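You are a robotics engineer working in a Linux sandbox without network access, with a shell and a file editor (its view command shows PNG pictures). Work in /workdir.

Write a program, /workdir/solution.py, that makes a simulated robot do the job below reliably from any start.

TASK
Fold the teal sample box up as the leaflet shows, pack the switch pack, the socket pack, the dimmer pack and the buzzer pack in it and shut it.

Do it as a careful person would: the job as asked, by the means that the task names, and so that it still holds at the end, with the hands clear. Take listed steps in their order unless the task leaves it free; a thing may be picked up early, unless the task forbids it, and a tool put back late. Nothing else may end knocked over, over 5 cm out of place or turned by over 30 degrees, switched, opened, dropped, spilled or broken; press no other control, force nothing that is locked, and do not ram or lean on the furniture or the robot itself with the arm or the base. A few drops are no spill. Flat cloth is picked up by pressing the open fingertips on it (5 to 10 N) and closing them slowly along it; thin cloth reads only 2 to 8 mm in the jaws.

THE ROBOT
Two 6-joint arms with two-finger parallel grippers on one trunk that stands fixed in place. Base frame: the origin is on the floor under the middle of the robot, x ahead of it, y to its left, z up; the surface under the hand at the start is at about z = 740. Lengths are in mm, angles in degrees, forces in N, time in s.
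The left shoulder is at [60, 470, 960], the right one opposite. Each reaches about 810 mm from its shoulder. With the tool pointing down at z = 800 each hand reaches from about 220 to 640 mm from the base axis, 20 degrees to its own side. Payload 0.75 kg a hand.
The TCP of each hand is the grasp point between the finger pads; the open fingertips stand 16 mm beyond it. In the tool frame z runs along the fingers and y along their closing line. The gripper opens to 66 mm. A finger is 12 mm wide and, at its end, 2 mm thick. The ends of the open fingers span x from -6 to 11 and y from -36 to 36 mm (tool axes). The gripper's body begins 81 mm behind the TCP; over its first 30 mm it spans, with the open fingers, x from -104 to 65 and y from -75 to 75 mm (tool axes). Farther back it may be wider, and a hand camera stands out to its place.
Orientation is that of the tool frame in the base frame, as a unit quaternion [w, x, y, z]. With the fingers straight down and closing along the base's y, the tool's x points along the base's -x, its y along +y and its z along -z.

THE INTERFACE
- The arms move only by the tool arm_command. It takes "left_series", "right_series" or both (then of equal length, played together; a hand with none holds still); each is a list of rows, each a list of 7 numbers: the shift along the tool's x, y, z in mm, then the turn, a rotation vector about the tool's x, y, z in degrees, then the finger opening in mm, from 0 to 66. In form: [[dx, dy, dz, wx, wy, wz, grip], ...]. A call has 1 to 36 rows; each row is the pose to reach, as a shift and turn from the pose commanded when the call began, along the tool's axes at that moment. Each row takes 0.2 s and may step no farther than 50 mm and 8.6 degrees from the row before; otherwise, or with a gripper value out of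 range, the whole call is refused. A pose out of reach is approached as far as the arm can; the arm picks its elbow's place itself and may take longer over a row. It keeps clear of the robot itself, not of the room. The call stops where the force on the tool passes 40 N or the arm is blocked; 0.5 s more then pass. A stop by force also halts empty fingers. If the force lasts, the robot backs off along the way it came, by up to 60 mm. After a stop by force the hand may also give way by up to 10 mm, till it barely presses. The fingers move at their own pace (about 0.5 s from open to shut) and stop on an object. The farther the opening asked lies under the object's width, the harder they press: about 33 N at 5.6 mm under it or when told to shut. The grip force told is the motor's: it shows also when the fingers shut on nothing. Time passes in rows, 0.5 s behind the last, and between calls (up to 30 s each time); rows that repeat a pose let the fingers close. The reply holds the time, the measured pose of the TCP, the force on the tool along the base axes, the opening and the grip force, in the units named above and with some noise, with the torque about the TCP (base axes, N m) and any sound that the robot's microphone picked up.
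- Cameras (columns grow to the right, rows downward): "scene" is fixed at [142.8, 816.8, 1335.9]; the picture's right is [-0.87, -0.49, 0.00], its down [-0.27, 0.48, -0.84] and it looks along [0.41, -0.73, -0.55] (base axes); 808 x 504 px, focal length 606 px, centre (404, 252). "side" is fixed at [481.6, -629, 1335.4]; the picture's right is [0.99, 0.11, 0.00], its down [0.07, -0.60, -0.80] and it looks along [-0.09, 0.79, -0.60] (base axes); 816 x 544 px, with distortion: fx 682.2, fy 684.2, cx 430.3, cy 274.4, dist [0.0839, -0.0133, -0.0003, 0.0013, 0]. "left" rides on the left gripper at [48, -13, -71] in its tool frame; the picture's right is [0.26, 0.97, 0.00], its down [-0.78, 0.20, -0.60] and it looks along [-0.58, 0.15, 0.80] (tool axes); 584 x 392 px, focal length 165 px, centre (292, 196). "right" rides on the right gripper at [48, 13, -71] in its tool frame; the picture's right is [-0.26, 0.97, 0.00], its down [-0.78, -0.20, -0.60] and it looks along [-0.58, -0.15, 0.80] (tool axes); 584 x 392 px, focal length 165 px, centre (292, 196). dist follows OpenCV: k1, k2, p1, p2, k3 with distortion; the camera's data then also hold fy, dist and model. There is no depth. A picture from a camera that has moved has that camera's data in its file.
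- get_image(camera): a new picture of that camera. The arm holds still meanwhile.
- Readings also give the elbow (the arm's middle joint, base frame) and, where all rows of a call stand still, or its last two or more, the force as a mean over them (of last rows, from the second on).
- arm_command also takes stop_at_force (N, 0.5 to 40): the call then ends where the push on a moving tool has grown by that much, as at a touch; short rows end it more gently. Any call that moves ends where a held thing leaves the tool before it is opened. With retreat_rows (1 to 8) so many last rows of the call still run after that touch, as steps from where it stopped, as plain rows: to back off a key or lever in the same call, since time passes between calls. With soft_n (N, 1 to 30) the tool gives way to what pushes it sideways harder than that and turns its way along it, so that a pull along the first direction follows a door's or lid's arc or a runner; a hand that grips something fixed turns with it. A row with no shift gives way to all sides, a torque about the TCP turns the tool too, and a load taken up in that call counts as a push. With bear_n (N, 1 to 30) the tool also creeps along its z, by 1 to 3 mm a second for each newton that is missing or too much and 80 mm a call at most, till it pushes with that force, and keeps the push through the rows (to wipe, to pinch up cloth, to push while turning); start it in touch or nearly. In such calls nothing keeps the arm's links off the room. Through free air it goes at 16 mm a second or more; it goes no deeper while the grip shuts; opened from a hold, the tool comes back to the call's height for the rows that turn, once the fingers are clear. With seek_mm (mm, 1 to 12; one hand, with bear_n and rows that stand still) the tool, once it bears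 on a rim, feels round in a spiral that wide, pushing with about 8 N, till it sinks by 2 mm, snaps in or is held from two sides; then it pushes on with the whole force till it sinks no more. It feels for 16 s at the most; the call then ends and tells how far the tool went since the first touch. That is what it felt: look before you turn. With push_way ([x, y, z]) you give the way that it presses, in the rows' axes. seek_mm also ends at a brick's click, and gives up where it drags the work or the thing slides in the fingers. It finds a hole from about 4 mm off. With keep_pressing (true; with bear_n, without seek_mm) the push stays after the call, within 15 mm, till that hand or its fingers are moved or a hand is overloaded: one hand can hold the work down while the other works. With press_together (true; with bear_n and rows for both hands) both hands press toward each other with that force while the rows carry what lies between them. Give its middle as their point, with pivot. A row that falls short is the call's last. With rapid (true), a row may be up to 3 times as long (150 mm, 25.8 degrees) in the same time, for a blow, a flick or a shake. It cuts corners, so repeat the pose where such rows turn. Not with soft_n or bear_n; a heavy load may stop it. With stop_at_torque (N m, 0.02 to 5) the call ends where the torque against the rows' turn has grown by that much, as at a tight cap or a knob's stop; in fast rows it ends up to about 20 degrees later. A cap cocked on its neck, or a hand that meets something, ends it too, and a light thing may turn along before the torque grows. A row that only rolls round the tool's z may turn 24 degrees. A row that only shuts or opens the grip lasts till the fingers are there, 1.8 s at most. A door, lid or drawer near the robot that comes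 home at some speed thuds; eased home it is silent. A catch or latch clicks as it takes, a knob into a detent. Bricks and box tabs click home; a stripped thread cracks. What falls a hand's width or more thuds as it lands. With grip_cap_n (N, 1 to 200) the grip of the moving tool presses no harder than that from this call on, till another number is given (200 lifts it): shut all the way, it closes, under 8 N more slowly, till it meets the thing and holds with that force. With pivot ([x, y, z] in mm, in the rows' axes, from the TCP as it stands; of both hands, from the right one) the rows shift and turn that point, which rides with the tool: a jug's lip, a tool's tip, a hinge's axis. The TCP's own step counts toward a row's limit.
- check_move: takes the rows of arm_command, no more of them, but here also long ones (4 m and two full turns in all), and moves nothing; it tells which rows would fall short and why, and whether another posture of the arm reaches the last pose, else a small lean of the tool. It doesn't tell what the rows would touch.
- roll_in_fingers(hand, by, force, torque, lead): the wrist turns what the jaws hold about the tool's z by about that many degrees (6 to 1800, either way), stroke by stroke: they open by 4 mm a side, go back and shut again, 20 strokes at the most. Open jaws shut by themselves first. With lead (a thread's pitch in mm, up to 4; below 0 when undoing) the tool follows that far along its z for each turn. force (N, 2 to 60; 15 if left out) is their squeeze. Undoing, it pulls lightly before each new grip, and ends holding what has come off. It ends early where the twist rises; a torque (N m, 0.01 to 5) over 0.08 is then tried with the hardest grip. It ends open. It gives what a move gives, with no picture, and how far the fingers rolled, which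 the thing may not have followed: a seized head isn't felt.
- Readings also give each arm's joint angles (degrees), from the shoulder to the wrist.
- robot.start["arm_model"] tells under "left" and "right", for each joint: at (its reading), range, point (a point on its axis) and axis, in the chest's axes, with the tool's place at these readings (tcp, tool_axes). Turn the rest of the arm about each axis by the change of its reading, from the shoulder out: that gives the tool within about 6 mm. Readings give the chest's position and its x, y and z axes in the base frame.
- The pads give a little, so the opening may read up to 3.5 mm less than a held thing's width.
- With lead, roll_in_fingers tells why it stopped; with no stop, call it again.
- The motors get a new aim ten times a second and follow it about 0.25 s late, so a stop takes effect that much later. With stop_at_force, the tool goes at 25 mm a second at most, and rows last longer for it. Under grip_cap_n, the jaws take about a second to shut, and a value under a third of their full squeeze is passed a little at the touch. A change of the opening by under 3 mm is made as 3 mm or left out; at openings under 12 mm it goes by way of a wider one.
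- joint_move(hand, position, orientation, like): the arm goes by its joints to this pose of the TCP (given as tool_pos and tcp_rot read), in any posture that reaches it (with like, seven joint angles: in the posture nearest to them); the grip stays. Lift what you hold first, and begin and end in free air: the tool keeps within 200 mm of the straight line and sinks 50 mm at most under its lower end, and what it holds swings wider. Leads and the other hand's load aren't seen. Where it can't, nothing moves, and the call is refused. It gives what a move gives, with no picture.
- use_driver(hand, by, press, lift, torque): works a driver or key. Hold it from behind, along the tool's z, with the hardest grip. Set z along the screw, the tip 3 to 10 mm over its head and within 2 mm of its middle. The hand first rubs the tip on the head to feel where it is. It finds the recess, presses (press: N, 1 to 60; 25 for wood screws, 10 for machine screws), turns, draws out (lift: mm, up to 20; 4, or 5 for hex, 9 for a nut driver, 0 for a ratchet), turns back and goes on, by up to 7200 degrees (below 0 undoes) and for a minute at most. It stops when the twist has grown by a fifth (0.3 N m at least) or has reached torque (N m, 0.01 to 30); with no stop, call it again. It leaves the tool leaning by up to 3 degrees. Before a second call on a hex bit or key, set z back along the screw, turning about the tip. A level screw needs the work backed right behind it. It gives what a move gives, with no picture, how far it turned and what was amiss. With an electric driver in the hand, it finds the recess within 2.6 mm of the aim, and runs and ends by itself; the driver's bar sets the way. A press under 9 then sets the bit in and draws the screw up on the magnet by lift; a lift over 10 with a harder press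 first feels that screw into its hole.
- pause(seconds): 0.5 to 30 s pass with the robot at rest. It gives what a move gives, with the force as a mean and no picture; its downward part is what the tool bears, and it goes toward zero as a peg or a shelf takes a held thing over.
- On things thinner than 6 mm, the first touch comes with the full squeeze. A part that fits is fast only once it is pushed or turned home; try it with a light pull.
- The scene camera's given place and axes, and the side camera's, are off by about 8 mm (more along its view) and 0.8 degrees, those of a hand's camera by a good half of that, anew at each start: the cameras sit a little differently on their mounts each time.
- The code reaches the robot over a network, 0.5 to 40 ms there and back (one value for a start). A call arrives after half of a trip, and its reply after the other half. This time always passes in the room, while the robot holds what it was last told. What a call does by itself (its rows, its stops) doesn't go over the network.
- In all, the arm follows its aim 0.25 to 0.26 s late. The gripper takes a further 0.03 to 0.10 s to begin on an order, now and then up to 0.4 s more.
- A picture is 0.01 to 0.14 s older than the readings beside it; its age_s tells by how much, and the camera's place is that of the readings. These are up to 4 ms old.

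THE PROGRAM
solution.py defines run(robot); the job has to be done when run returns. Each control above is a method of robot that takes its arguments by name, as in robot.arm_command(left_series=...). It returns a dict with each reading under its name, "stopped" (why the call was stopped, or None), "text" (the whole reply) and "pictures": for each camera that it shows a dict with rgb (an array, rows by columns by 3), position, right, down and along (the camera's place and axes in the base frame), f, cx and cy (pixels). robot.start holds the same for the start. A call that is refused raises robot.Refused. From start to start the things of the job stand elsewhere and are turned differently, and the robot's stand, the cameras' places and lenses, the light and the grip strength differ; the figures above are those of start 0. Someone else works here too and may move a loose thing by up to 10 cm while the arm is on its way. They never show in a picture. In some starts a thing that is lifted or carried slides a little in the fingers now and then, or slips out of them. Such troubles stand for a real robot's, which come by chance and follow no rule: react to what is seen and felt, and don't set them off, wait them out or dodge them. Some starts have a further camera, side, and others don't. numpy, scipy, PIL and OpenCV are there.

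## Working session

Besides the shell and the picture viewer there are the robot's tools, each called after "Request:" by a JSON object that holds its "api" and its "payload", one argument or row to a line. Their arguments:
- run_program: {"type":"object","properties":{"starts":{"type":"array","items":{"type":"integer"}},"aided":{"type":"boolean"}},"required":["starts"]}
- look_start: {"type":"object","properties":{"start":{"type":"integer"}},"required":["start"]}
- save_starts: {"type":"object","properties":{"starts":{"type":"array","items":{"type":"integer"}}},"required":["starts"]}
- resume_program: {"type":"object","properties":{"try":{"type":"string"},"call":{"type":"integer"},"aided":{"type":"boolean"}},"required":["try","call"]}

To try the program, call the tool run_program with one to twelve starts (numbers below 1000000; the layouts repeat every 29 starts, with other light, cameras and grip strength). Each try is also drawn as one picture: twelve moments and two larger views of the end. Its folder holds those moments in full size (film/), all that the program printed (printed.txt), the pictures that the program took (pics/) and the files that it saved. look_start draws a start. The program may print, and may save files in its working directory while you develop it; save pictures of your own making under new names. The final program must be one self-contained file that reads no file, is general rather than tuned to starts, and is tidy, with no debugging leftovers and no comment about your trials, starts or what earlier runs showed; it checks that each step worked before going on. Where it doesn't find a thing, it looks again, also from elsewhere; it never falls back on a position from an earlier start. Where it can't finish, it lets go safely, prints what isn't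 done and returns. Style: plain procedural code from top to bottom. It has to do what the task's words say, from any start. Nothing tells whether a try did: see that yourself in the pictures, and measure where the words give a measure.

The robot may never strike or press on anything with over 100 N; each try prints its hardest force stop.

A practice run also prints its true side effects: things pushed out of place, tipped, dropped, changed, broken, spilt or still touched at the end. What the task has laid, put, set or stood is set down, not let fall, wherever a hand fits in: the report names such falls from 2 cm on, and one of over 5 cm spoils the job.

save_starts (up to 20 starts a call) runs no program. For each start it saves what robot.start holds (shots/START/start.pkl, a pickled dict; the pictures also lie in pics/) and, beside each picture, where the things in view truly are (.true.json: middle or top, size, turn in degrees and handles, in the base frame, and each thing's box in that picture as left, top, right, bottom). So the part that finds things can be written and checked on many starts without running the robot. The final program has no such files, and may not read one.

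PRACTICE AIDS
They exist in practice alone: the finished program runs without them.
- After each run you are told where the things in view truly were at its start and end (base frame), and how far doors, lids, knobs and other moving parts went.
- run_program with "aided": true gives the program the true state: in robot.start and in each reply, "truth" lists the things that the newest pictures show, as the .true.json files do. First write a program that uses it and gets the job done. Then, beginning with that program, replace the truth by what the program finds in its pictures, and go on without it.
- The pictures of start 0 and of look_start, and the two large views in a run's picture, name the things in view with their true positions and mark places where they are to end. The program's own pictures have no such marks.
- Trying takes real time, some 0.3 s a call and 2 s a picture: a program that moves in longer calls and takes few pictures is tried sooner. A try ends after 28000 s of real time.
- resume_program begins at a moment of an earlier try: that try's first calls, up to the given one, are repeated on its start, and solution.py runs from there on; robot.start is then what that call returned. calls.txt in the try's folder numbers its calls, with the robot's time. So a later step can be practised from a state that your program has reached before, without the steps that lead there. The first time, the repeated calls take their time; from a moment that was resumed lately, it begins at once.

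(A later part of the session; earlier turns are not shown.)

```bash
cd /workdir; cat src/e_plan.py src/study.py
```

```text
# ---------------------------------------------------------------- choosing hands, grips and places

ROOMY, ENOUGH = 9, 3  # the room wanted when a place is chosen, and that needed to go ahead
LENGTH = {"left side": 50.2, "right side": 50.2, "inner wall": 49, "left wing": 42, "right wing": 42, "flap": 42}
SIDES = ["left side", "right side"]
EARS = ["left front ear", "right front ear", "left back ear", "right back ear"]
LID_PARTS = ["left wing", "right wing", "flap"]
BOX_SPOTS = grid(range(320, 501, 15), range(40, 301, 20), range(-30, 61, 15))


def leaflet_distance(points):
    """The distance from the leaflet, whose face leans back."""
    if S["leaflet"] is None:
        return np.full(points.shape[:-1], 999.0)
    width, length, lean = LEAFLET
    own = unplaced(points, S["leaflet"]) @ rot(1, lean)
    return np.max([-own[..., 0], own[..., 0] - 200, np.abs(own[..., 1]) - width / 2, own[..., 2] - length], 0)


def pack_distance(points, spot):
    return cuboid_distance(unplaced(points, spot), PACK * EZ / 2, PACK / 2)


def room(hand, p, R, opening, packs):
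    """How much room a hand has at poses, toward its joints' limits, the trunk, the table, the leaflet and packs."""
    q, stretch, _ = inverse(hand, p, R)
    balls = arm_balls(hand, p, R, opening)
    gap = np.hypot(np.maximum(balls[..., 0] - CHEST[0], 0), np.maximum(balls[..., 2] - CHEST[1], 0))
    gap = np.minimum(gap, leaflet_distance(balls))
    gap[..., 8:] = np.minimum(gap[..., 8:], balls[..., 8:, 2] - TABLE + 8)
    for name in packs:
        gap = np.minimum(gap, pack_distance(balls, S["packs"][name]) + ENOUGH)
    joints = 2 * np.minimum(q - JOINT_LOW, JOINT_HIGH - q).min(-1)
    return np.min([(gap - RADII).min(-1), 603 - stretch, stretch - 230, joints, 2 * q[..., 4] - 6], 0), q


def stroke_room(hand, poses, spot, packs):
    """The least room along each of many strokes, given in the frame of a thing at spot or else of the base."""
    space, q = room(hand, *(poses if spot is None else placed_pose(poses, spot)), packs)
    return np.where((np.abs(np.diff(q, axis=-2)) > 170).any((-1, -2)), -99, space.min(-1))


def strokes(ways, poses_of, cost_of=lambda way: 0):
    ways = list(ways)
    return ways, stacked(stacked(poses_of(way)) for way in ways), np.array([cost_of(way) for way in ways], float)


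def presses(points, azimuths, leans):
    """The ways to hold the box down at one of these points, clear of its upright sides."""
    ways = []
    for way in itertools.product(points, azimuths, leans, (0, 90, 180, 270)):
        balls = hand_balls(*press_pose(way))
        balls[:, 0] = np.abs(balls[:, 0])
        if (cuboid_distance(balls, [88, 0, 26], [6, 127, 26]) - RADII[:len(balls)]).min() > 3:
            ways.append(way)
    return strokes(ways, lambda way: [press_pose(way), press_pose(way, 60)], lambda way: way[2] / 10)


@functools.cache
def choices(step):
    """For a step: the working hand's strokes, the helping hand's, and the gaps between the two hands."""
    rolls, helping, together = (1, -1), None, slice(None)
    if step in LENGTH:
        first, deep = 63 - LENGTH[step], LENGTH[step] + 4 if step != "inner wall" else 15
        along = (0, 25, -25, 45, -45) if step in SIDES else (0, 30, -30) if step in ("flap", "inner wall") else (0,)
        working = strokes(itertools.product(rolls, along), lambda way: [
            lever_pose(step, way, inset, height, tilt, opening) for inset, height, tilt, opening in (
                (first, 75, 0, 66), (first, 4, -2, 66), (first, 4, 20, 62), (first, 4, 41, 56),
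                (deep, 4, 30, 35))], lambda way: abs(way[1]) / 10)
    elif step in EARS:
        working = strokes(itertools.product(rolls, (0, 12, 22)), lambda way: [ear_pose(step, way, 0, 36, 60)] + [
            ear_pose(step, way, angle) for angle in range(0, 171, 34)], lambda way: way[1] / 3)
        helping = presses([(x, y, CARD) for x in (-55, 0, 55) for y in (-158, 0, 160)], range(0, 360, 30), (20, 38))
    elif step == "roll":
        working = strokes(itertools.product(rolls, (0, 30, -30), (0, 10, -10, 20, -20, 28, -28)), lambda way: [
            front_pose(way, -190, 6, 28), front_pose(way, -130, 70, 28)] + [
            roll_pose(way, *row) for row in ROLL[::2]] + [front_pose(way, -65.5, 16, 0, 10)],
            lambda way: abs(way[2]) / 3 + abs(way[1]) / 15)
        helping = presses([(x, y, CARD) for x in (-25, 0, 25) for y in (15, 30)], range(45, 136, 15), (25, 33))
        together = slice(0, 5)
    elif step == "seat":
        working = strokes(itertools.product(rolls, (0, 12, -12)), lambda way: [seat_pose(way, 40), seat_pose(way, 0)],
                          lambda way: abs(way[1]) / 3)
    elif step in ("tip up", "tip down"):
        working = strokes(itertools.product(rolls, (0, 30, -30), (0, 15, -15)), lambda way: [
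            tip_up_pose(way, 0, 34, 60), tip_up_pose(way, 40, 34, 60)] + [
            tip_up_pose(way, angle) for angle in range(0, 97 if step == "tip up" else 49, 16)],
            lambda way: abs(way[2]) / 3 + abs(way[1]) / 15)
    else:
        working = strokes(itertools.product(rolls, (0, 30, -30)), lambda way: [
            lid_pose(way, 22, 0, 110), lid_pose(way, 60, 0, 110), lid_pose(way, 90, 0, 110),
            lid_pose(way, 90, 30, 82), corner_pose(way, 37), corner_pose(way, 10)], lambda way: abs(way[1]) / 15)
        helping = strokes(itertools.product(rolls, (-90, -105, -75, -120, -60)), lambda way: [
            guide_pose(way, -105, 80), guide_pose(way, -52, 78), guide_pose(way, -55, 58)],
            lambda way: abs(way[1] + 90) / 6)
        together = slice(0, 5)
    if helping is None:
        return working, None, None, None
    gaps = [[ball_gap(a[together], b) for b in hand_balls(*helping[1])] for a in hand_balls(*working[1])]
    return working, helping, np.array(gaps), together


def best_way(step, spot, packs, least=ENOUGH):
    """(score, room, hand, its way, the other hand's way) for a step with the box at spot, or None."""
    working, helping, gaps, together = choices(step)
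    found = []
    for hand in HANDS:
        space = stroke_room(hand, working[1], spot, packs)[:, None]
        if space.max() < least:
            continue
        cost = working[2][:, None]
        if helping:
            space = np.minimum(np.minimum(space, gaps + 6), stroke_room(OTHER[hand], helping[1], spot, packs))
            cost = cost + helping[2] - 5 * np.array([S["holding"] == (OTHER[hand], way) for way in helping[0]])
        score = np.where(space >= least, np.minimum(space, 20) - cost, -np.inf)
        for i, j in zip(*np.unravel_index(np.argsort(-score, None)[:12], score.shape)):
            if space[i, j] < least:
                break
            if helping:
                arms = [arm_balls(h, *placed_pose([x[k] for x in poses], spot))
                        for h, poses, k in ((hand, working[1], i), (OTHER[hand], helping[1], j))]
                if ball_gap(arms[0][together], arms[1]) + 6 < least:
                    continue
            found.append((score[i, j], space[i, j], hand, working[0][i], helping[0][j] if helping else None))
            break
    return max(found, key=lambda f: f[0], default=None)


def between(a, b):
    count = int(max(norm((b - a)[:2]) / 20, abs(b[2] - a[2]) / 6)) + 1
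    return np.linspace(a, b, count + 1)


def box_room(spots):
    """For each spot: how well the box is borne by the table and clear of trunk and leaflet, and of each pack."""
    points = card_points(S["angles"])
    card, upright = placed_at_each(points, spots), points[:, 2] > 12
    floor = placed_at_each(grid((-70, 70), (-60, 60), [0]), spots)
    space = np.min([unplaced(floor, S["edge"])[..., 0].min(1), leaflet_distance(card).min(1) - 8,
                    (card[..., 0] - np.where(upright, CHEST[0] + 10, 110)).min(1)], 0)
    return space, {name: pack_distance(card, spot).min(1) for name, spot in S["packs"].items()}


def wall_grip(spots):
    """The best (hand, way) to slide the box along these spots by a wall, or None."""
    walls = ["front wall"] if S["angles"]["front wall"] > 80 else [name for name in SIDES if S["angles"][name] > 65]
    found = []
    for hand, way in itertools.product(HANDS, itertools.product(walls, (0, 25, -25), (1, -1), (0, 20, -20))):
        above, pinch = wall_pose(way, 36, 60), wall_pose(way)
        poses = [placed_pose(above, spots[0]), *(placed_pose(pinch, s) for s in spots), placed_pose(above, spots[-1])]
        space = stroke_room(hand, stacked(poses), None, ())
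        if space >= ENOUGH:
            found.append((min(space, 20) - abs(way[1]) / 10 - abs(way[3]) / 4, hand, way))
    return max(found)[1:] if found else None


def route_to(goal):
    """(packs in the way, legs) for sliding the box to the goal, each leg a list of spots; None if there is no way."""
    here = np.array(S["box"], float)
    least = min(box_room(here[None])[0][0], 0) - 3
    turns = sorted({wrap(goal[2] - here[2]), wrap(goal[2] - here[2]) - 360 * np.sign(wrap(goal[2] - here[2]))}, key=abs)
    found = []
    for turn in turns[:1 + (abs(turns[0]) > 120)]:
        end = np.r_[goal[:2], here[2] + turn]
        for via in [None, *grid((0, -60, 60), (0, 80, -80), (0, -turn / 2, turn / 2))[1:]]:
            stops = [here, end] if via is None else [here, (here + end) / 2 + via, end]
            legs = [between(a, b) for a, b in zip(stops, stops[1:])]
            space, gaps = box_room(np.concatenate(legs)[1:])
            if space.min() > least:
                struck = [name for name, gap in gaps.items() if gap.min() < 10]
                found.append((len(struck) + 0.4 * len(legs), struck, legs))
                if not struck:
                    break
    for _, struck, legs in sorted(found, key=lambda f: f[0])[:6]:
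        if all(wall_grip(leg) for leg in legs):
            return struck, legs
    return None


def roomy_steps(steps, spot):
    """How many of the steps in a row have plenty of room with the box at spot, and how much the tightest has."""
    rooms = []
    for step in steps:
        key = (step, *np.round(spot))
        if key not in S["rooms"]:
            way = best_way(step, spot, (), ROOMY)
            S["rooms"][key] = way and way[0]
        under = {"left wing": [-60, 197, 0], "right wing": [60, 197, 0], "flap": [0, 235, 0], "left side": [-80, 0, 0],
                 "inner wall": [0, -120, 0], "tip up": [0, 200, 0]}.get(step, [0, 0, 0])
        if S["rooms"][key] is None or unplaced(placed(under, spot), S["edge"])[0] < 8:
            break
        rooms.append(S["rooms"][key])
    return len(rooms), np.mean(rooms or [0])


def better_spot(steps):
    """The packs to move aside and the legs that take the box to a good place for the next steps, or None."""
    space, gaps = box_room(BOX_SPOTS)
    crowd = sum(np.clip((30 - gap) / 20, 0, 1) for gap in gaps.values())
    cost = 7 * crowd + norm((BOX_SPOTS - S["box"])[:, :2]) / 60 + np.abs(wrap(BOX_SPOTS[:, 2] - S["box"][2])) / 30
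    ranked = []
    for spot, price in sorted(zip(BOX_SPOTS[space > 0], cost[space > 0]), key=lambda pair: pair[1]):
        if len(ranked) > 5 and 4 * len(steps) + 20 - price < ranked[5][0]:
            break
        count, score = roomy_steps(steps, spot)
        if count:
            ranked = sorted(ranked + [(4 * count + 8 * (count == len(steps)) + 0.6 * score - price, spot)],
                            key=lambda pair: -pair[0])
    for _, spot in ranked[:12]:
        route = route_to(spot)
        if route:
            return route
    return None


import sys,time,pickle
exec(''.join(open('/workdir/src/'+f).read() for f in ('a_base.py','b_move.py','c_model.py','d_see.py','e_plan.py')))
np.set_printoptions(precision=0,suppress=True)
Ls=pickle.load(open('/workdir/tmp/layouts.pkl','rb'))
steps=SIDES+EARS+['inner wall','roll','seat','tip up']+LID_PARTS+['lid']
for s in map(int,sys.argv[1:] or range(29)):
    b,P,L,E=Ls[s];S.update(box=b,packs=dict(P),leaflet=L,edge=E,angles=dict(FLAT),rooms={},holding=None);t=time.time();out=[]
    todo=list(steps)
    if not best_way(todo[0],b,()): todo[:2]=todo[1::-1]
    while todo:
        st=todo[0];w=best_way(st,S['box'],())
        need=todo[:1] if st!='tip up' else todo[:4]
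        if (roomy_steps(need,S['box'])[0]<len(need)) and any(S['angles'][n] for n in SIDES):
            r=better_spot(todo[:todo.index('seat')+1] if 'seat' in todo else todo)
            if r:
                S['box']=r[1][-1][-1];out.append(f"->{S['box']}L{len(r[1])}p{len(r[0])}")
                for n in r[0]: del S['packs'][n]
                w=best_way(st,S['box'],())
            else: out.append('nospot')
        if w and not best_way(st,S['box'],S['packs']): out.append('P')
        out.append(st.replace('left ','l').replace('right ','r')[:2]+(f'{w[2][0].upper()}{w[1]:.0f}' if w else '!!') if not w or w[1]<ROOMY or st in('roll','lid') else '.')
        todo.pop(0)
        if st in SIDES+EARS+LID_PARTS: S['angles'][st]=88
        if st=='roll': S['angles'].update({'front wall':90,'wall top':90,'inner wall':90})
    print(s,b,*out,round(time.time()-t))
```

```bash
cd /workdir; cat dev/ex.py dev/cal.py
```

```text
def truepose():
    T={t['name'].replace('teal sample box','').strip():t for t in (S['r'].get('truth') or [])}
    c=np.array(T['']['centre'][:2]);num=0j
    for n,a in (('lid',1j),('back wall',1j),('front wall',-1j),('inner wall',-1j),('left side',-1),('right side',1)):
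        if n in T: v=np.array(T[n]['centre'][:2])-c;v=complex(*v)/a;num+=v*abs(v)*np.sign((v*np.exp(-1j*np.radians(T['']['yaw']))).real)
    return np.r_[c,np.degrees(np.angle(num))]
def sync():
    t=truepose()
    if 'gauge' not in S: o,B=S['box'];S['gauge']=np.r_[o[:2],np.degrees(np.arctan2(B[1,0],B[0,0]))]-t
    t=t+S['gauge'];S['box']=(np.r_[t[:2],S['box'][0][2]],Rz(t[2]))
def st(tag,h='left'):
    T={t['name']:t for t in (S['r'].get('truth') or [])};b=T['teal sample box'];o,B=S['box'];m,M=meas(h);w=S['r'][h+'_width']
    f=lambda v:' '.join(f'{x:.0f}' for x in v)
    print(f"{tag}: +[{f(B.T@(m+M@(TIP+[0,w/2,0])-o))}] -[{f(B.T@(m+M@(TIP-[0,w/2,0])-o))}] w{w:.1f} | {f(truepose())} z{b['centre'][2]-740:.0f} t{b['tilt']}",chg(T),*[l for l in S['r']['text'].split('\n') if any(w in l for w in ('click','thud','sound','heard'))])
def sd(a): return np.sin(np.radians(a))
def cd(a): return np.cos(np.radians(a))
def hp(p,z,y,g,gc=None,f=0):
    o,B=S['box'];R=B@frame(z,y);return (o+B@np.array(p,float)-R@(TIP+[0,f*g/2,0]),R,g if gc is None else gc)
def flap(c,d,s):
    c=np.array(c,float);d=np.array(d,float)
    return lambda u,z,a,g,gc=None:hp(c+d*u+EZ*z,d*sd(a)-EZ*cd(a),-s*(d*cd(a)+EZ*sd(a)),g,gc,s)
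def fold_path(L,t0,t1):
    ua=max(L*cd(t0)+sd(t0)*(1.5-.114*L)-(63.2 if t0<12 else 61),-L-4);a=-2.1 if t0<8 else 0;r=np.linspace(1,L,50);out=[];t=t0
    while True:
        X=r*cd(t)+1.5*sd(t)-ua;Z=r*sd(t)-1.5*cd(t)-1.5+(t<12)*.5
        if not out: e0=max(0,Z[-1]*cd(a)-X[-1]*sd(a))
        elif t-a<60: a=np.degrees(np.arctan2(Z[-1],X[-1])-np.arcsin(e0/np.hypot(X[-1],Z[-1])))
        else: a+=np.clip(min(40,np.degrees(np.arctan2(Z[33],X[33])))-a,-2,1)
        e=Z*cd(a)-X*sd(a);g=(X*cd(a)+Z*sd(a)-.114*e)[e>=min(0,e.max())].max()-1
        out.append((t,a,g))
        if t>=t1 or a>41 or X[-1]*cd(a)+Z[-1]*sd(a)<2.5: return ua,out
        t+=1
def cycle(h,c,d,s,L,t0,t1,tag='',hi=None):
    ua,path=fold_path(L,t0,t1);P=flap(c,d,s);D=S['box'][1]@np.array(d,float);_,a0,g=path[0];big=path[-1][0]>95
    go(**{h:([P(ua,hi,a0,66)] if hi else [])+[P(ua,7,a0,66)]},grip_cap_n=14 if big else 8);settle(h,.8,2)
    go(**{h:[P(ua-.5,4,a0,66)]},push={h:-10*EZ})
    go(**{h:[P(ua,4,a0,g,g-5)]},push={h:-10*EZ-2*D},hold=2);st(tag+f' close {g:.0f}',h)
    way=path[:0:-4][::-1];t,a,g=way[-1]
    go(**{h:[P(ua,4,a,g,max(0,g-4)) for t,a,g in way]},push={h:-(16 if big else 11)*EZ-3*D});st(tag+f' up {t:.0f} {g:.0f}',h)
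    back=[w for w in way[::-2] if w[0]>.55*t+3];t,a,g=back[-1];g1=min(66,g+10)
    go(**{h:[P(ua,4,a,g) for t,a,g in back]},push={h:-8*EZ})
    go(**{h:[P(ua,8,a,g,min(66,g+2)),P(ua,9,a,g1),P(ua-10*sd(a),9+10*cd(a),a,g1),P(ua,L*sd(t)+12,0,66)]});st(tag+' rest',h)
def relook(h,tag=''):
    c=shot(h);o,B=S['box'];R,t=campose(h);k=track(c,B.T@R,B.T@(t-o),outline(HALF),ranges=(16,10,5,3,3))
    M=R@k['R'].T;B1=Rz(np.degrees(np.arctan2(M[1,0],M[0,0])));o1=t-B1@k['t']
    print(tag,'look',np.round(B.T@(o1-o),1),np.round(lg(B.T@M),2),len(k['r']))
    S['box']=(np.r_[o1[:2],o[2]],B1)
def ang(n):
    return [t['now'] for t in S['r']['truth'] if t['name']=='teal sample box '+{v:k for k,v in SHORT.items()}[n]][0]
def lean(az,a):
    d=np.array([cd(az),sd(az),0]);return -d*sd(a)-EZ*cd(a),np.cross(EZ,d)
def hold(h,p,az,a,F=14,s=1):
    z,y=lean(az,a);p=np.array(p,float);y=y*s
    P=lambda k:hp(p+k*EZ+[0,0,5*sd(a)],z,y,0)
    jgo(h,*P(90)[:2],0);go(**{h:[P(5)]});settle(h,1,2);go(**{h:[P(1)]},push={h:-F*EZ});st('hold',h)
def unhold(h,up=70):
    p,R=pose(h);go(**{h:[(p+up*EZ,R,0)]})
def shift(h,sx,to):
    P=lambda z,g:hp([sx*(86 if g else 84),0,z],-EZ,[-1,0,0],g)
    jgo(h,*P(80,40));go(**{h:[P(18,40)]},grip_cap_n=20);settle(h,1,2);go(**{h:[P(18,0)]},hold=5);st('pinch',h)
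    S['box']=(np.r_[to[:2],S['box'][0][2]],Rz(to[2]));go(**{h:[P(18,0)]},step=14,astep=4);go(**{h:[P(18,40),P(80,40)]});st('moved',h)
def near(h,w,f=0,axis=False,lim=590):
    p,R,g=w;at=TIP+[0,f*g/2,0];t=p+R@at;sh=np.array([60,470.*SGN[h],960])
    ax=unit(np.cross(-R[:,2],sh-t))
    if axis: ax=R[:,1]*np.sign(ax@R[:,1])
    for a in np.arange(0,50,.5):
        R1=rv(ax*a)@R;p1=t-R1@at
        if np.linalg.norm(p1-R1[:,2]*HAND-sh)<lim: break
    return p1,R1,g

def margin(h,ws,other=None):
    ot=HANDS[h=='left'];o=spheres(ot,S[ot]['qd']+S[ot]['off'],S[ot]['g']) if other is None else other;m=99;last=None
    for p,R,g in ws:
        q=ik(h,p,R)
        if q is None or (last is not None and np.abs(q-last).max()>150): return -99
        m=min(m,*gaps(spheres(h,q,g),o),(q-QLO).min(),(QHI-q).min());last=q
    return m

def hpose(p,az,a,s,k=0):
    z,y=lean(az,a);return hp(np.array(p,float)+[0,0,k+5*sd(a)],z,y*s,0)
def ear(h,sx,sy,tmax=150,z=20,r=42):
    def P(t,s,g=0,dz=0,out=0):
        n=np.array([sx*cd(t),sy*sd(t),0]);p=np.array([sx*(85-r*sd(t)+out),sy*(65.7+r*cd(t)),z+dz])
        return near(h,hp(p,-EZ,s*n,g),0,True)
    W={s:[P(0,s,34,0,9)]+[P(t,s) for t in range(0,tmax+1,15)] for s in (1,-1)};opts=[];far=np.array([[0,0,5000,1.]])
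    for x in (-65,0,65):
      for az in range(-170,-60,20):
        for a in (30,38,46):
          for hs in (-1,1):
            k=([x,-163,3],az,a,hs);w=hpose(*k)
            if margin('right',[w,hpose(*k,70)],far)<5 or (hs>0 and a>30): continue
            o=spheres('right',ik('right',*w[:2]),0)
            opts+=[(min(margin(h,W[s],o),25)+3*(k==S.get('hk')),s,k) for s in W]
    m,s,k=max(opts,key=lambda o:o[0]);print(round(m),s,k)
    if k!=S.get('hk'):
        if S.get('hk'): jgo(h,*hp([0,80,100],-EZ,[0,1,0],16));unhold('right')
        hold('right',k[0],k[1],k[2],s=k[3]);S['hk']=k
    jgo(h,*P(0,s,34,55,9));go(**{h:[P(0,s,34,0,9)]},grip_cap_n=30);go(**{h:[P(0,s,0,0,4)]+[P(0,s)]*4});st('pinch',h)
    go(**{h:[P(t,s) for t in range(0,91,6)]});st('  90',h)
    go(**{h:[P(t,s) for t in range(96,tmax+1,6)]},hold=1);st(' max',h)
    go(**{h:[P(t,s) for t in range(tmax,77,-6)]+[P(80,s,12),P(80,s,16,0,3),P(80,s,16,55,5)]});st('rest',h)


def iwpoint(h1,h2,h3,rho=40):
    d=lambda a:np.array([-cd(a),sd(a)]);return np.array([-69,1.5])+50*d(h1)+7*d(h1+h2)+rho*d(h1+h2+h3)+1.5*d(h1+h2+h3-90)
def RP(x,side,a,lam,g=0,f=1,sq=0):
    R=Ry(-side)@Rx(lam);v=np.array([0,a[0],a[1]]);return hp(v+[x,0,0],R@-EZ,R@[0,1,0],g,max(0,g-sq),f)
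def roll(T0,x=0,side=0):
    hold('left',[20,30,3],110,25,F=16,s=1)
    e=iwpoint(0,T0,0,52);z0=max(4,e[1]-16);Q=lambda a:RP(x,side,a,25)
    jgo('right',*Q([e[0]-14,z0+60]));go(right=[Q([e[0]-14,z0]),Q([e[0]+2,z0])],grip_cap_n=30)
    go(right=[Q(iwpoint(h1,h2,h3)+[dy,0]) for h1,h2,h3,dy in ((10,T0,3,-5),(20,T0+3,6,-3),(30,T0+8,9,-1),(45,35,12,0),(60,42,12,0))]);st('60','right')
    def P(y,z,lam,yb): return RP(x,side,[y,z],lam,min(66,(y-yb)/cd(lam)),1)
    for k in ((-64,84,32,-94),(-54,76,36,-84),(-48,68,36,-79),(-44,60,34,-77),(-42,52,32,-76),(-42,44,28,-75),(-45,36,22,-74)):
        go(right=[P(*k)]);st(str(k),'right')
    mark('w135')
    p,R_=pose('left');go(left=[(p-R_[:,2]*100,R_,0)]);st('free','right')
    for k in ((-50,34,12,-72),(-55,36,5,-71),(-59,38,0,-70.5)):
        go(right=[P(*k)],hold=1);st(str(k),'right')
    mark('shut')
    for z in (30,22,14):
        go(right=[P(-59.5,z,0,-70.5)],hold=1);st(str(z),'right')
    mark('slid');print(S['r']['text'])
def servo(h,ws,f=0,n=1,lim=10,gain=.8,**kw):
    c=S[h];b=c.get('bias',np.zeros(3))
    for i in range(n):
        go(**{h:[(p+b,R,g) for p,R,g in (ws if i==0 else ws[-1:])]},free=False,**kw);p,R,g=ws[-1];m,M=meas(h)
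        e=p+R@(TIP+[0,f*g/2,0])-m-M@(TIP+[0,f*g/2,0]);b=b+gain*e;b*=min(1,lim/np.linalg.norm(b));c['bias']=b
        if np.linalg.norm(e)<1: break

def seat(h):
    T=lambda k:hp([0,-64.5,54+k],-EZ,[S.get('ss',-1),0,0],60)
    jgo(h,*T(40));go(**{h:[T(6)]});settle(h)
    for F in (10,18):
        go(**{h:[T(0)]},push={h:-F*EZ},hold=1);st(f'F{F}',h)
    go(**{h:[T(30)]})
def pitch(h,t,g=0,up=0,dn=0):
    R=Rx(-t);c=np.array([0,69,1.5]);return hp(c+R@([0,-65.5,14+up]-c)-dn*EZ,R@-EZ,R@[0,1,0],g)
def lidsync():
    T={t['name'].replace('teal sample box','').strip():t for t in (S['r'].get('truth') or [])};a=np.array(T['lid']['centre'][:2])-T['back wall']['centre'][:2]
    yaw=np.degrees(np.arctan2(a[1],a[0]))-90;B=Rz(yaw+S['gauge'][2]);S['box']=(np.r_[np.array(T['lid']['centre'][:2])+S['gauge'][:2]-(B@[0,183.5,0])[:2],S['box'][0][2]],B)

def chg(T):
    o=S.setdefault('last',{});out=[]
    for n,s in SHORT.items():
        t=T.get('teal sample box '+n)
        if t and abs(t['now']-o.get(s,0))>=1: o[s]=t['now'];out.append(f"{s}={t['now']:.0f}")
    return ' '.join(out)
def ear2(h,sx,sy,t0,tmax=170,z=30,r=42):
    def P(t,s,g=0,dz=0):
        n=np.array([sx*cd(t),sy*sd(t),0]);p=np.array([sx*(84.5-r*sd(t)),sy*(65.7+r*cd(t)),z+dz])
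        return hp(p,-EZ,s*n,g)
    m,s=max((margin(h,[P(t0,s,30,50)]+[P(t,s) for t in np.arange(t0,tmax+1,10)]),s) for s in (1,-1));print(m,s)
    jgo(h,*P(t0,s,30,55));go(**{h:[P(t0,s,30)]},grip_cap_n=30);go(**{h:[P(t0,s)]},hold=4);st('pinch',h)
    go(**{h:[P(t,s) for t in np.arange(t0,tmax+1,6)]},hold=1);st(' max',h)
    go(**{h:[P(t,s) for t in np.arange(tmax,85,-6)]+[P(88,s,12),P(88,s,20),P(88,s,20,55)]});st('rest',h)
def fwhold(x=-20,side=26,lam=0,z=25):
    Q=lambda zz,g:RP(x,side,[-65.5,zz],lam,g,0)
    jgo('right',*Q(90,36));go(right=[Q(z,36)],grip_cap_n=200);settle('right');go(right=[Q(z,0)],hold=4);st('fwhold','right')
    return Q
def lidtip(b,phi,l=100,el=45,s=1,g=50,x=0,off=4,bw=None):
    d=lambda a:np.array([0,cd(a),sd(a)]);p=np.array([x,69,1.5])+50.4*d(b)+l*d(b+phi)+off*d(b+phi-90)
    return hp(p,-d(el),[s,0,0],g)
def lidA(b,phi,l,a=37,g=60):
    d=lambda t:np.array([0,cd(t),sd(t)]);p=np.array([0,69,1.5])+50.4*d(b)+l*d(b+phi)+2.5*d(b+phi-90)
    return hp(p,-d(90-a),d(-a),g,g,-1)
def lidB(a,g=60):
    d=lambda t:np.array([0,cd(t),sd(t)]);return hp([0,71.5,38],-d(90-a),d(-a),g,g,1)
def sty(y,z,el=45): return hp([0,y,z],[0,cd(el),-sd(el)],[1,0,0],30)
import cv2
from scipy.ndimage import map_coordinates
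from scipy.optimize import least_squares
HALF=[[0,-175],[29,-175],[30,-178],[61,-178],[62,-175],[78.5,-175],[81.5,-126],[81.5,-119],[85,-119],[88.5,-126.5],[122.3,-126.5],[132.3,-106.3],[132.3,-66],[134.2,-66],[134.2,66],[132.3,66],[132.3,102.8],[122.3,123],[87.5,123],[84,119],[80,119],[79.7,124.9],[88.2,127.1],[95.8,132],[103.2,139.5],[112.4,153],[121.7,171.2],[121.7,224.1],[79.9,240.7],[80,248],[74.7,248.2],[63.1,289],[0,289]]
RC=np.array([[.2563,.9666,0],[-.7759,.2057,-.5964],[-.5765,.1528,.8027]]).T
def mount(rgb,h):
    o=corners(rgb,h);m=0
    for k,ref in ((0,[8.9,0,16]),(1,[-1.3,0,16])):
        r=[RC@np.r_[(o[j][k]-[291.5,195.5])/164.8,1] for j in range(2)];x=np.linalg.lstsq(np.c_[-r[0],r[1]],[0,66.5,0],rcond=None)[0];m=m+(np.array(ref)-(r[0]*x[0]+r[1]*x[1])/2)*(.65,.35)[k]
    R=Rot.from_matrix(RC).as_matrix()
    if h=='right': m=m*[1,-1,1];R=np.diag([1,-1,1])@R@np.diag([-1,1,1])
    return m,R
def outline(H):
    H=np.array(H,float);return np.vstack([H,H[-2:0:-1]*[-1,1]])
def samples(poly,step=5):
    P=[];Tn=[];I=[]
    for i,(a,b) in enumerate(zip(poly,np.roll(poly,-1,0))):
        L=np.linalg.norm(b-a)
        if L<8: continue
        n=int((L-4)/step)+1
        for t in (np.arange(n)+.5)/n: s=(2+t*(L-4))/L;P.append(a+(b-a)*s);Tn.append((b-a)/L);I.append((i,s))
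    return np.array(P),np.array(Tn),np.array(I)
def teal(rgb):
    f=cv2.GaussianBlur(rgb.astype(np.float32),(0,0),0.7);return (f[...,1]+f[...,2])/2-f[...,0]-np.maximum(0,f[...,2]-f[...,1]-15)*1.5,f.max(2)
def pr(R,t,P,c):
    X=(P-t)@R;z=np.where(X[:,2]>5,X[:,2],np.nan);return np.stack([c['cx']-.5+c['f']*X[:,0]/z,c['cy']-.5+c['f']*X[:,1]/z],1)
def track(c,R,t,poly,z=3.0,ranges=(30,20,10,5,3,3)):
    L,V=teal(c['rgb']);P2,T2,I=samples(poly);P=np.c_[P2,np.full(len(P2),z)];Tn=np.c_[T2,np.zeros(len(P2))];N3=np.cross(Tn,[0,0,1.])
    for rg in ranges:
        u=pr(R,t,P,c);d=pr(R,t,P+Tn*.5,c)-u;n=np.stack([d[:,1],-d[:,0]],1);n/=np.linalg.norm(n,axis=1)[:,None];n*=np.sign(((pr(R,t,P+N3*.5,c)-u)*n).sum(1))[:,None]
        ok=np.isfinite(n).all(1)&(u[:,0]>5)&(u[:,0]<578)&(u[:,1]>5)&(u[:,1]<386)
        s=np.arange(-rg-4,rg+4.01,.5);pts=u[ok,None]+n[ok,None]*s[:,None]
        l=map_coordinates(L,[pts[...,1],pts[...,0]],order=1,mode='nearest');v=map_coordinates(V,[pts[...,1],pts[...,0]],order=1,mode='nearest')
        g=l[:,6:-10]-l[:,10:-6];good=(l[:,:-16]>25)&(l[:,16:]<0.4*l[:,:-16])&(v[:,16:]>0.35*v[:,:-16]);g=np.where(good,g,0)
        k=np.clip(g.argmax(1),1,g.shape[1]-2);ii=np.arange(len(k));a,b,e=g[ii,k-1],g[ii,k],g[ii,k+1];f=(a>0)&(b>8)&(e>0)&(b>=a)&(b>=e)
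        off=s[8:-8][k]+.25*(a-e)/np.where(f,a-2*b+e-1e-6,1)
        idx=np.flatnonzero(ok)[f];tg=u[idx]+n[idx]*off[f,None];nn=n[idx]
        if len(idx)<20: return None
        for it in range(4):
            r=((pr(R,t,P[idx],c)-tg)*nn).sum(1);J=np.zeros((len(r),6))
            for j in range(6):
                dx=np.zeros(6);dx[j]=.01;J[:,j]=(((pr(rv(dx[3:])@R,t+dx[:3],P[idx],c)-tg)*nn).sum(1)-r)/.01
            w=1/(1+(r/(rg/6))**2);H=J.T@(J*w[:,None])+np.eye(6)*.01;dx=-np.linalg.solve(H,J.T@(w*r));R=rv(dx[3:])@R;t=t+dx[:3]
    return dict(R=R,t=t,P=P[idx],tg=tg,n=nn,r=r,I=I[idx],cov=np.linalg.inv(H),N3=N3[idx])
def fit_line(g,a,b,rg):
    d=(b-a)/np.linalg.norm(b-a);n=np.array([d[1],-d[0]]);t=np.linspace(0,1,max(6,int(np.linalg.norm(b-a))))[:,None];s=np.arange(-rg-1,rg+1.01,.25)
    p=(a+(b-a)*t)[:,None]+n*s[:,None];v=map_coordinates(g,[p[...,1],p[...,0]],order=1);gr=v[:,8:]-v[:,:-8];k=np.clip(gr.argmax(1),1,gr.shape[1]-2);i=np.arange(len(k))
    A,Bq,C=gr[i,k-1],gr[i,k],gr[i,k+1];off=s[4:-4][k]+np.clip(.125*(A-C)/(A-2*Bq+C-1e-6),-.25,.25);w=np.clip(Bq,0,40)
    X=np.c_[np.ones(len(t)),t];co=np.array([np.median(off),0])
    for it in range(6): ww=w/(1+((off-X@co)/.4)**2)+1e-6;co=np.linalg.solve(X.T@(X*ww[:,None]),X.T@(ww*off))
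    return a+n*co[0],b+n*(co[0]+co[1])
def cross(l,m):
    H=lambda p:np.r_[p,1];x=np.cross(np.cross(H(l[0]),H(l[1])),np.cross(H(m[0]),H(m[1])));return x[:2]/x[2]
def corners(rgb,h):
    if h=='right': rgb=rgb[:,::-1]
    v=cv2.GaussianBlur(rgb.max(2).astype(np.float32),(0,0),.7);out=[]
    for A0,B,C,D in (((236,152),(0,11),(-28,72),(-70,9)),((346,180),(-6,12),(2,62),(55,31))):
        A0=np.array(A0,float);B,C,D=(np.array(x,float) for x in (B,C,D));segs=[(D,0*D),(0*B,B),(B,C)] if A0[0]<292 else [(C,B),(B,0*B),(0*D,D)]
        P=[];N=[]
        for a,b in segs:
            d=(b-a)/np.linalg.norm(b-a);L=min(np.linalg.norm(b-a),35)
            for t in np.linspace(1,L-1,12): P.append((a+d*t) if np.linalg.norm(a)<np.linalg.norm(b) else b-d*t);N.append([d[1],-d[0]])
        P=np.array(P);N=np.array(N);G=np.mgrid[-26:27,-26:27].reshape(2,-1).T+A0;S_=lambda q:np.log(map_coordinates(v,[q[...,1],q[...,0]],order=1)+15)
        sc=np.clip(S_(G[:,None]+P+2.5*N)-S_(G[:,None]+P-2.5*N),-.2,.5).mean(1);A=G[sc.argmax()]
        ls=[]
        for a,b in segs:
            l=(A+a+(b-a)*.08,A+a+(b-a)*.92) if np.linalg.norm(b-a)>20 else (A+a+(b-a)*.2,A+a+(b-a)*.8)
            for rg in (6 if np.linalg.norm(b-a)>20 else 3,2): l=fit_line(v,*l,rg)
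            ls.append(l)
        if A0[0]>292: ls=ls[::-1]
        out.append((cross(ls[0],ls[1]),cross(ls[1],ls[2]),cross(ls[0],ls[2]),ls,sc.max()))
    return out

def campose(h,q=None):
    c=S[h];p,R=fk(h,(c['qm'] if q is None else q)+c['off']);return R@c['Rm'],p+R@c['m']
def calib_shot(h):
    c=shot(h);o,B=S['box'];R,t=campose(h)
    k=track(c,B.T@R,B.T@(t-o),outline(HALF),ranges=(24,16,10,5,3,3))
    if k is None or len(k['r'])<60 or np.median(np.abs(k['r']))>.25: print('calib miss',h);return
    S['obs'].append((h,S[h]['qm'].copy(),k['t'],k['R'],np.linalg.cholesky(np.linalg.inv(k['cov']*.3**2+np.diag([.25,.25,.25,.05,.05,.05])**2)).T,S['bi']))
    calib_solve()
def calib_solve():
    def res(x):
        out=[]
        for h,q,t,R,L,bi in S['obs']:
            a=x[:12] if h=='left' else x[12:24];b=x[25+3*bi:28+3*bi];B=Rz(b[2]);p,Rt=fk(h,q+a[:6])
            out.append(L@np.r_[B.T@(p+Rt@(S[h]['m0']+a[9:12])-[b[0],b[1],740+x[24]])-t,lg(B.T@Rt@rv(a[6:9])@S[h]['Rm0']@R.T)])
        sd=[.7,.7,.7,2.5,2.5,2.5,.45,.45,.45,.4,.3,.5]
        return np.r_[np.concatenate(out),x[:24]/np.tile(sd,2),x[24]/.5,(x[25:]-S['x'][25:])/30]
    f=least_squares(res,S['x'],loss='soft_l1',f_scale=2,max_nfev=12);x=S['x']=f.x
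    for h,a in (('left',x[:12]),('right',x[12:24])): S[h].update(off=a[:6].copy(),Rm=rv(a[6:9])@S[h]['Rm0'],m=S[h]['m0']+a[9:12])
    S['box']=(np.array([x[-3],x[-2],740+x[24]]),Rz(x[-1]));S['cres']=f.fun[:6*len(S['obs'])].reshape(-1,6)
def calibrate(robot,b):
    for h in HANDS:
        m,R=mount(robot.start['pictures'][h]['rgb'],h);S[h].update(m=m,m0=m,Rm=R,Rm0=R)
    S.update(obs=[],bi=0,x=np.r_[np.zeros(25),b],box=(np.array([b[0],b[1],740.]),Rz(b[2])))
    for h in HANDS: calib_shot(h)
    for h in HANDS:
        s=SGN[h];go(**{HANDS[s>0]:[([330,-s*300,950],DOWN,66)]})
        for (x,y,z),a,t,roll in (((400,200,870),0,0,0),((430,120,830),.7,.4,-70),((380,60,820),.7,-.5,30),((380,260,830),-.2,.4,70),((440,200,820),.2,-.5,-30),((370,60,840),.2,.2,100)):
            p=np.array([x,y if s>0 else 60-y*.45,z],float);rad=unit([p[0]-60,p[1]-s*470,0]);tan=np.cross(EZ,rad)
            R=frame(-EZ+rad*(a+.3*(s<0))+tan*t*s,tan)@Rz(roll*s);jgo(h,p,R,66,hold=1);calib_shot(h)
        go(**{h:[(pose(h)[0]+[0,0,60],pose(h)[1],66)]});jgo(h,np.array([330,s*300,950.]),DOWN,66)
    print('cal',np.round(S['x'],2).tolist(),np.round(np.abs(S['cres']).max(1),1))
def save_state(): print('STATE',repr(pickle.dumps({k:S[k] for k in ('left','right','box')}).hex()))
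```

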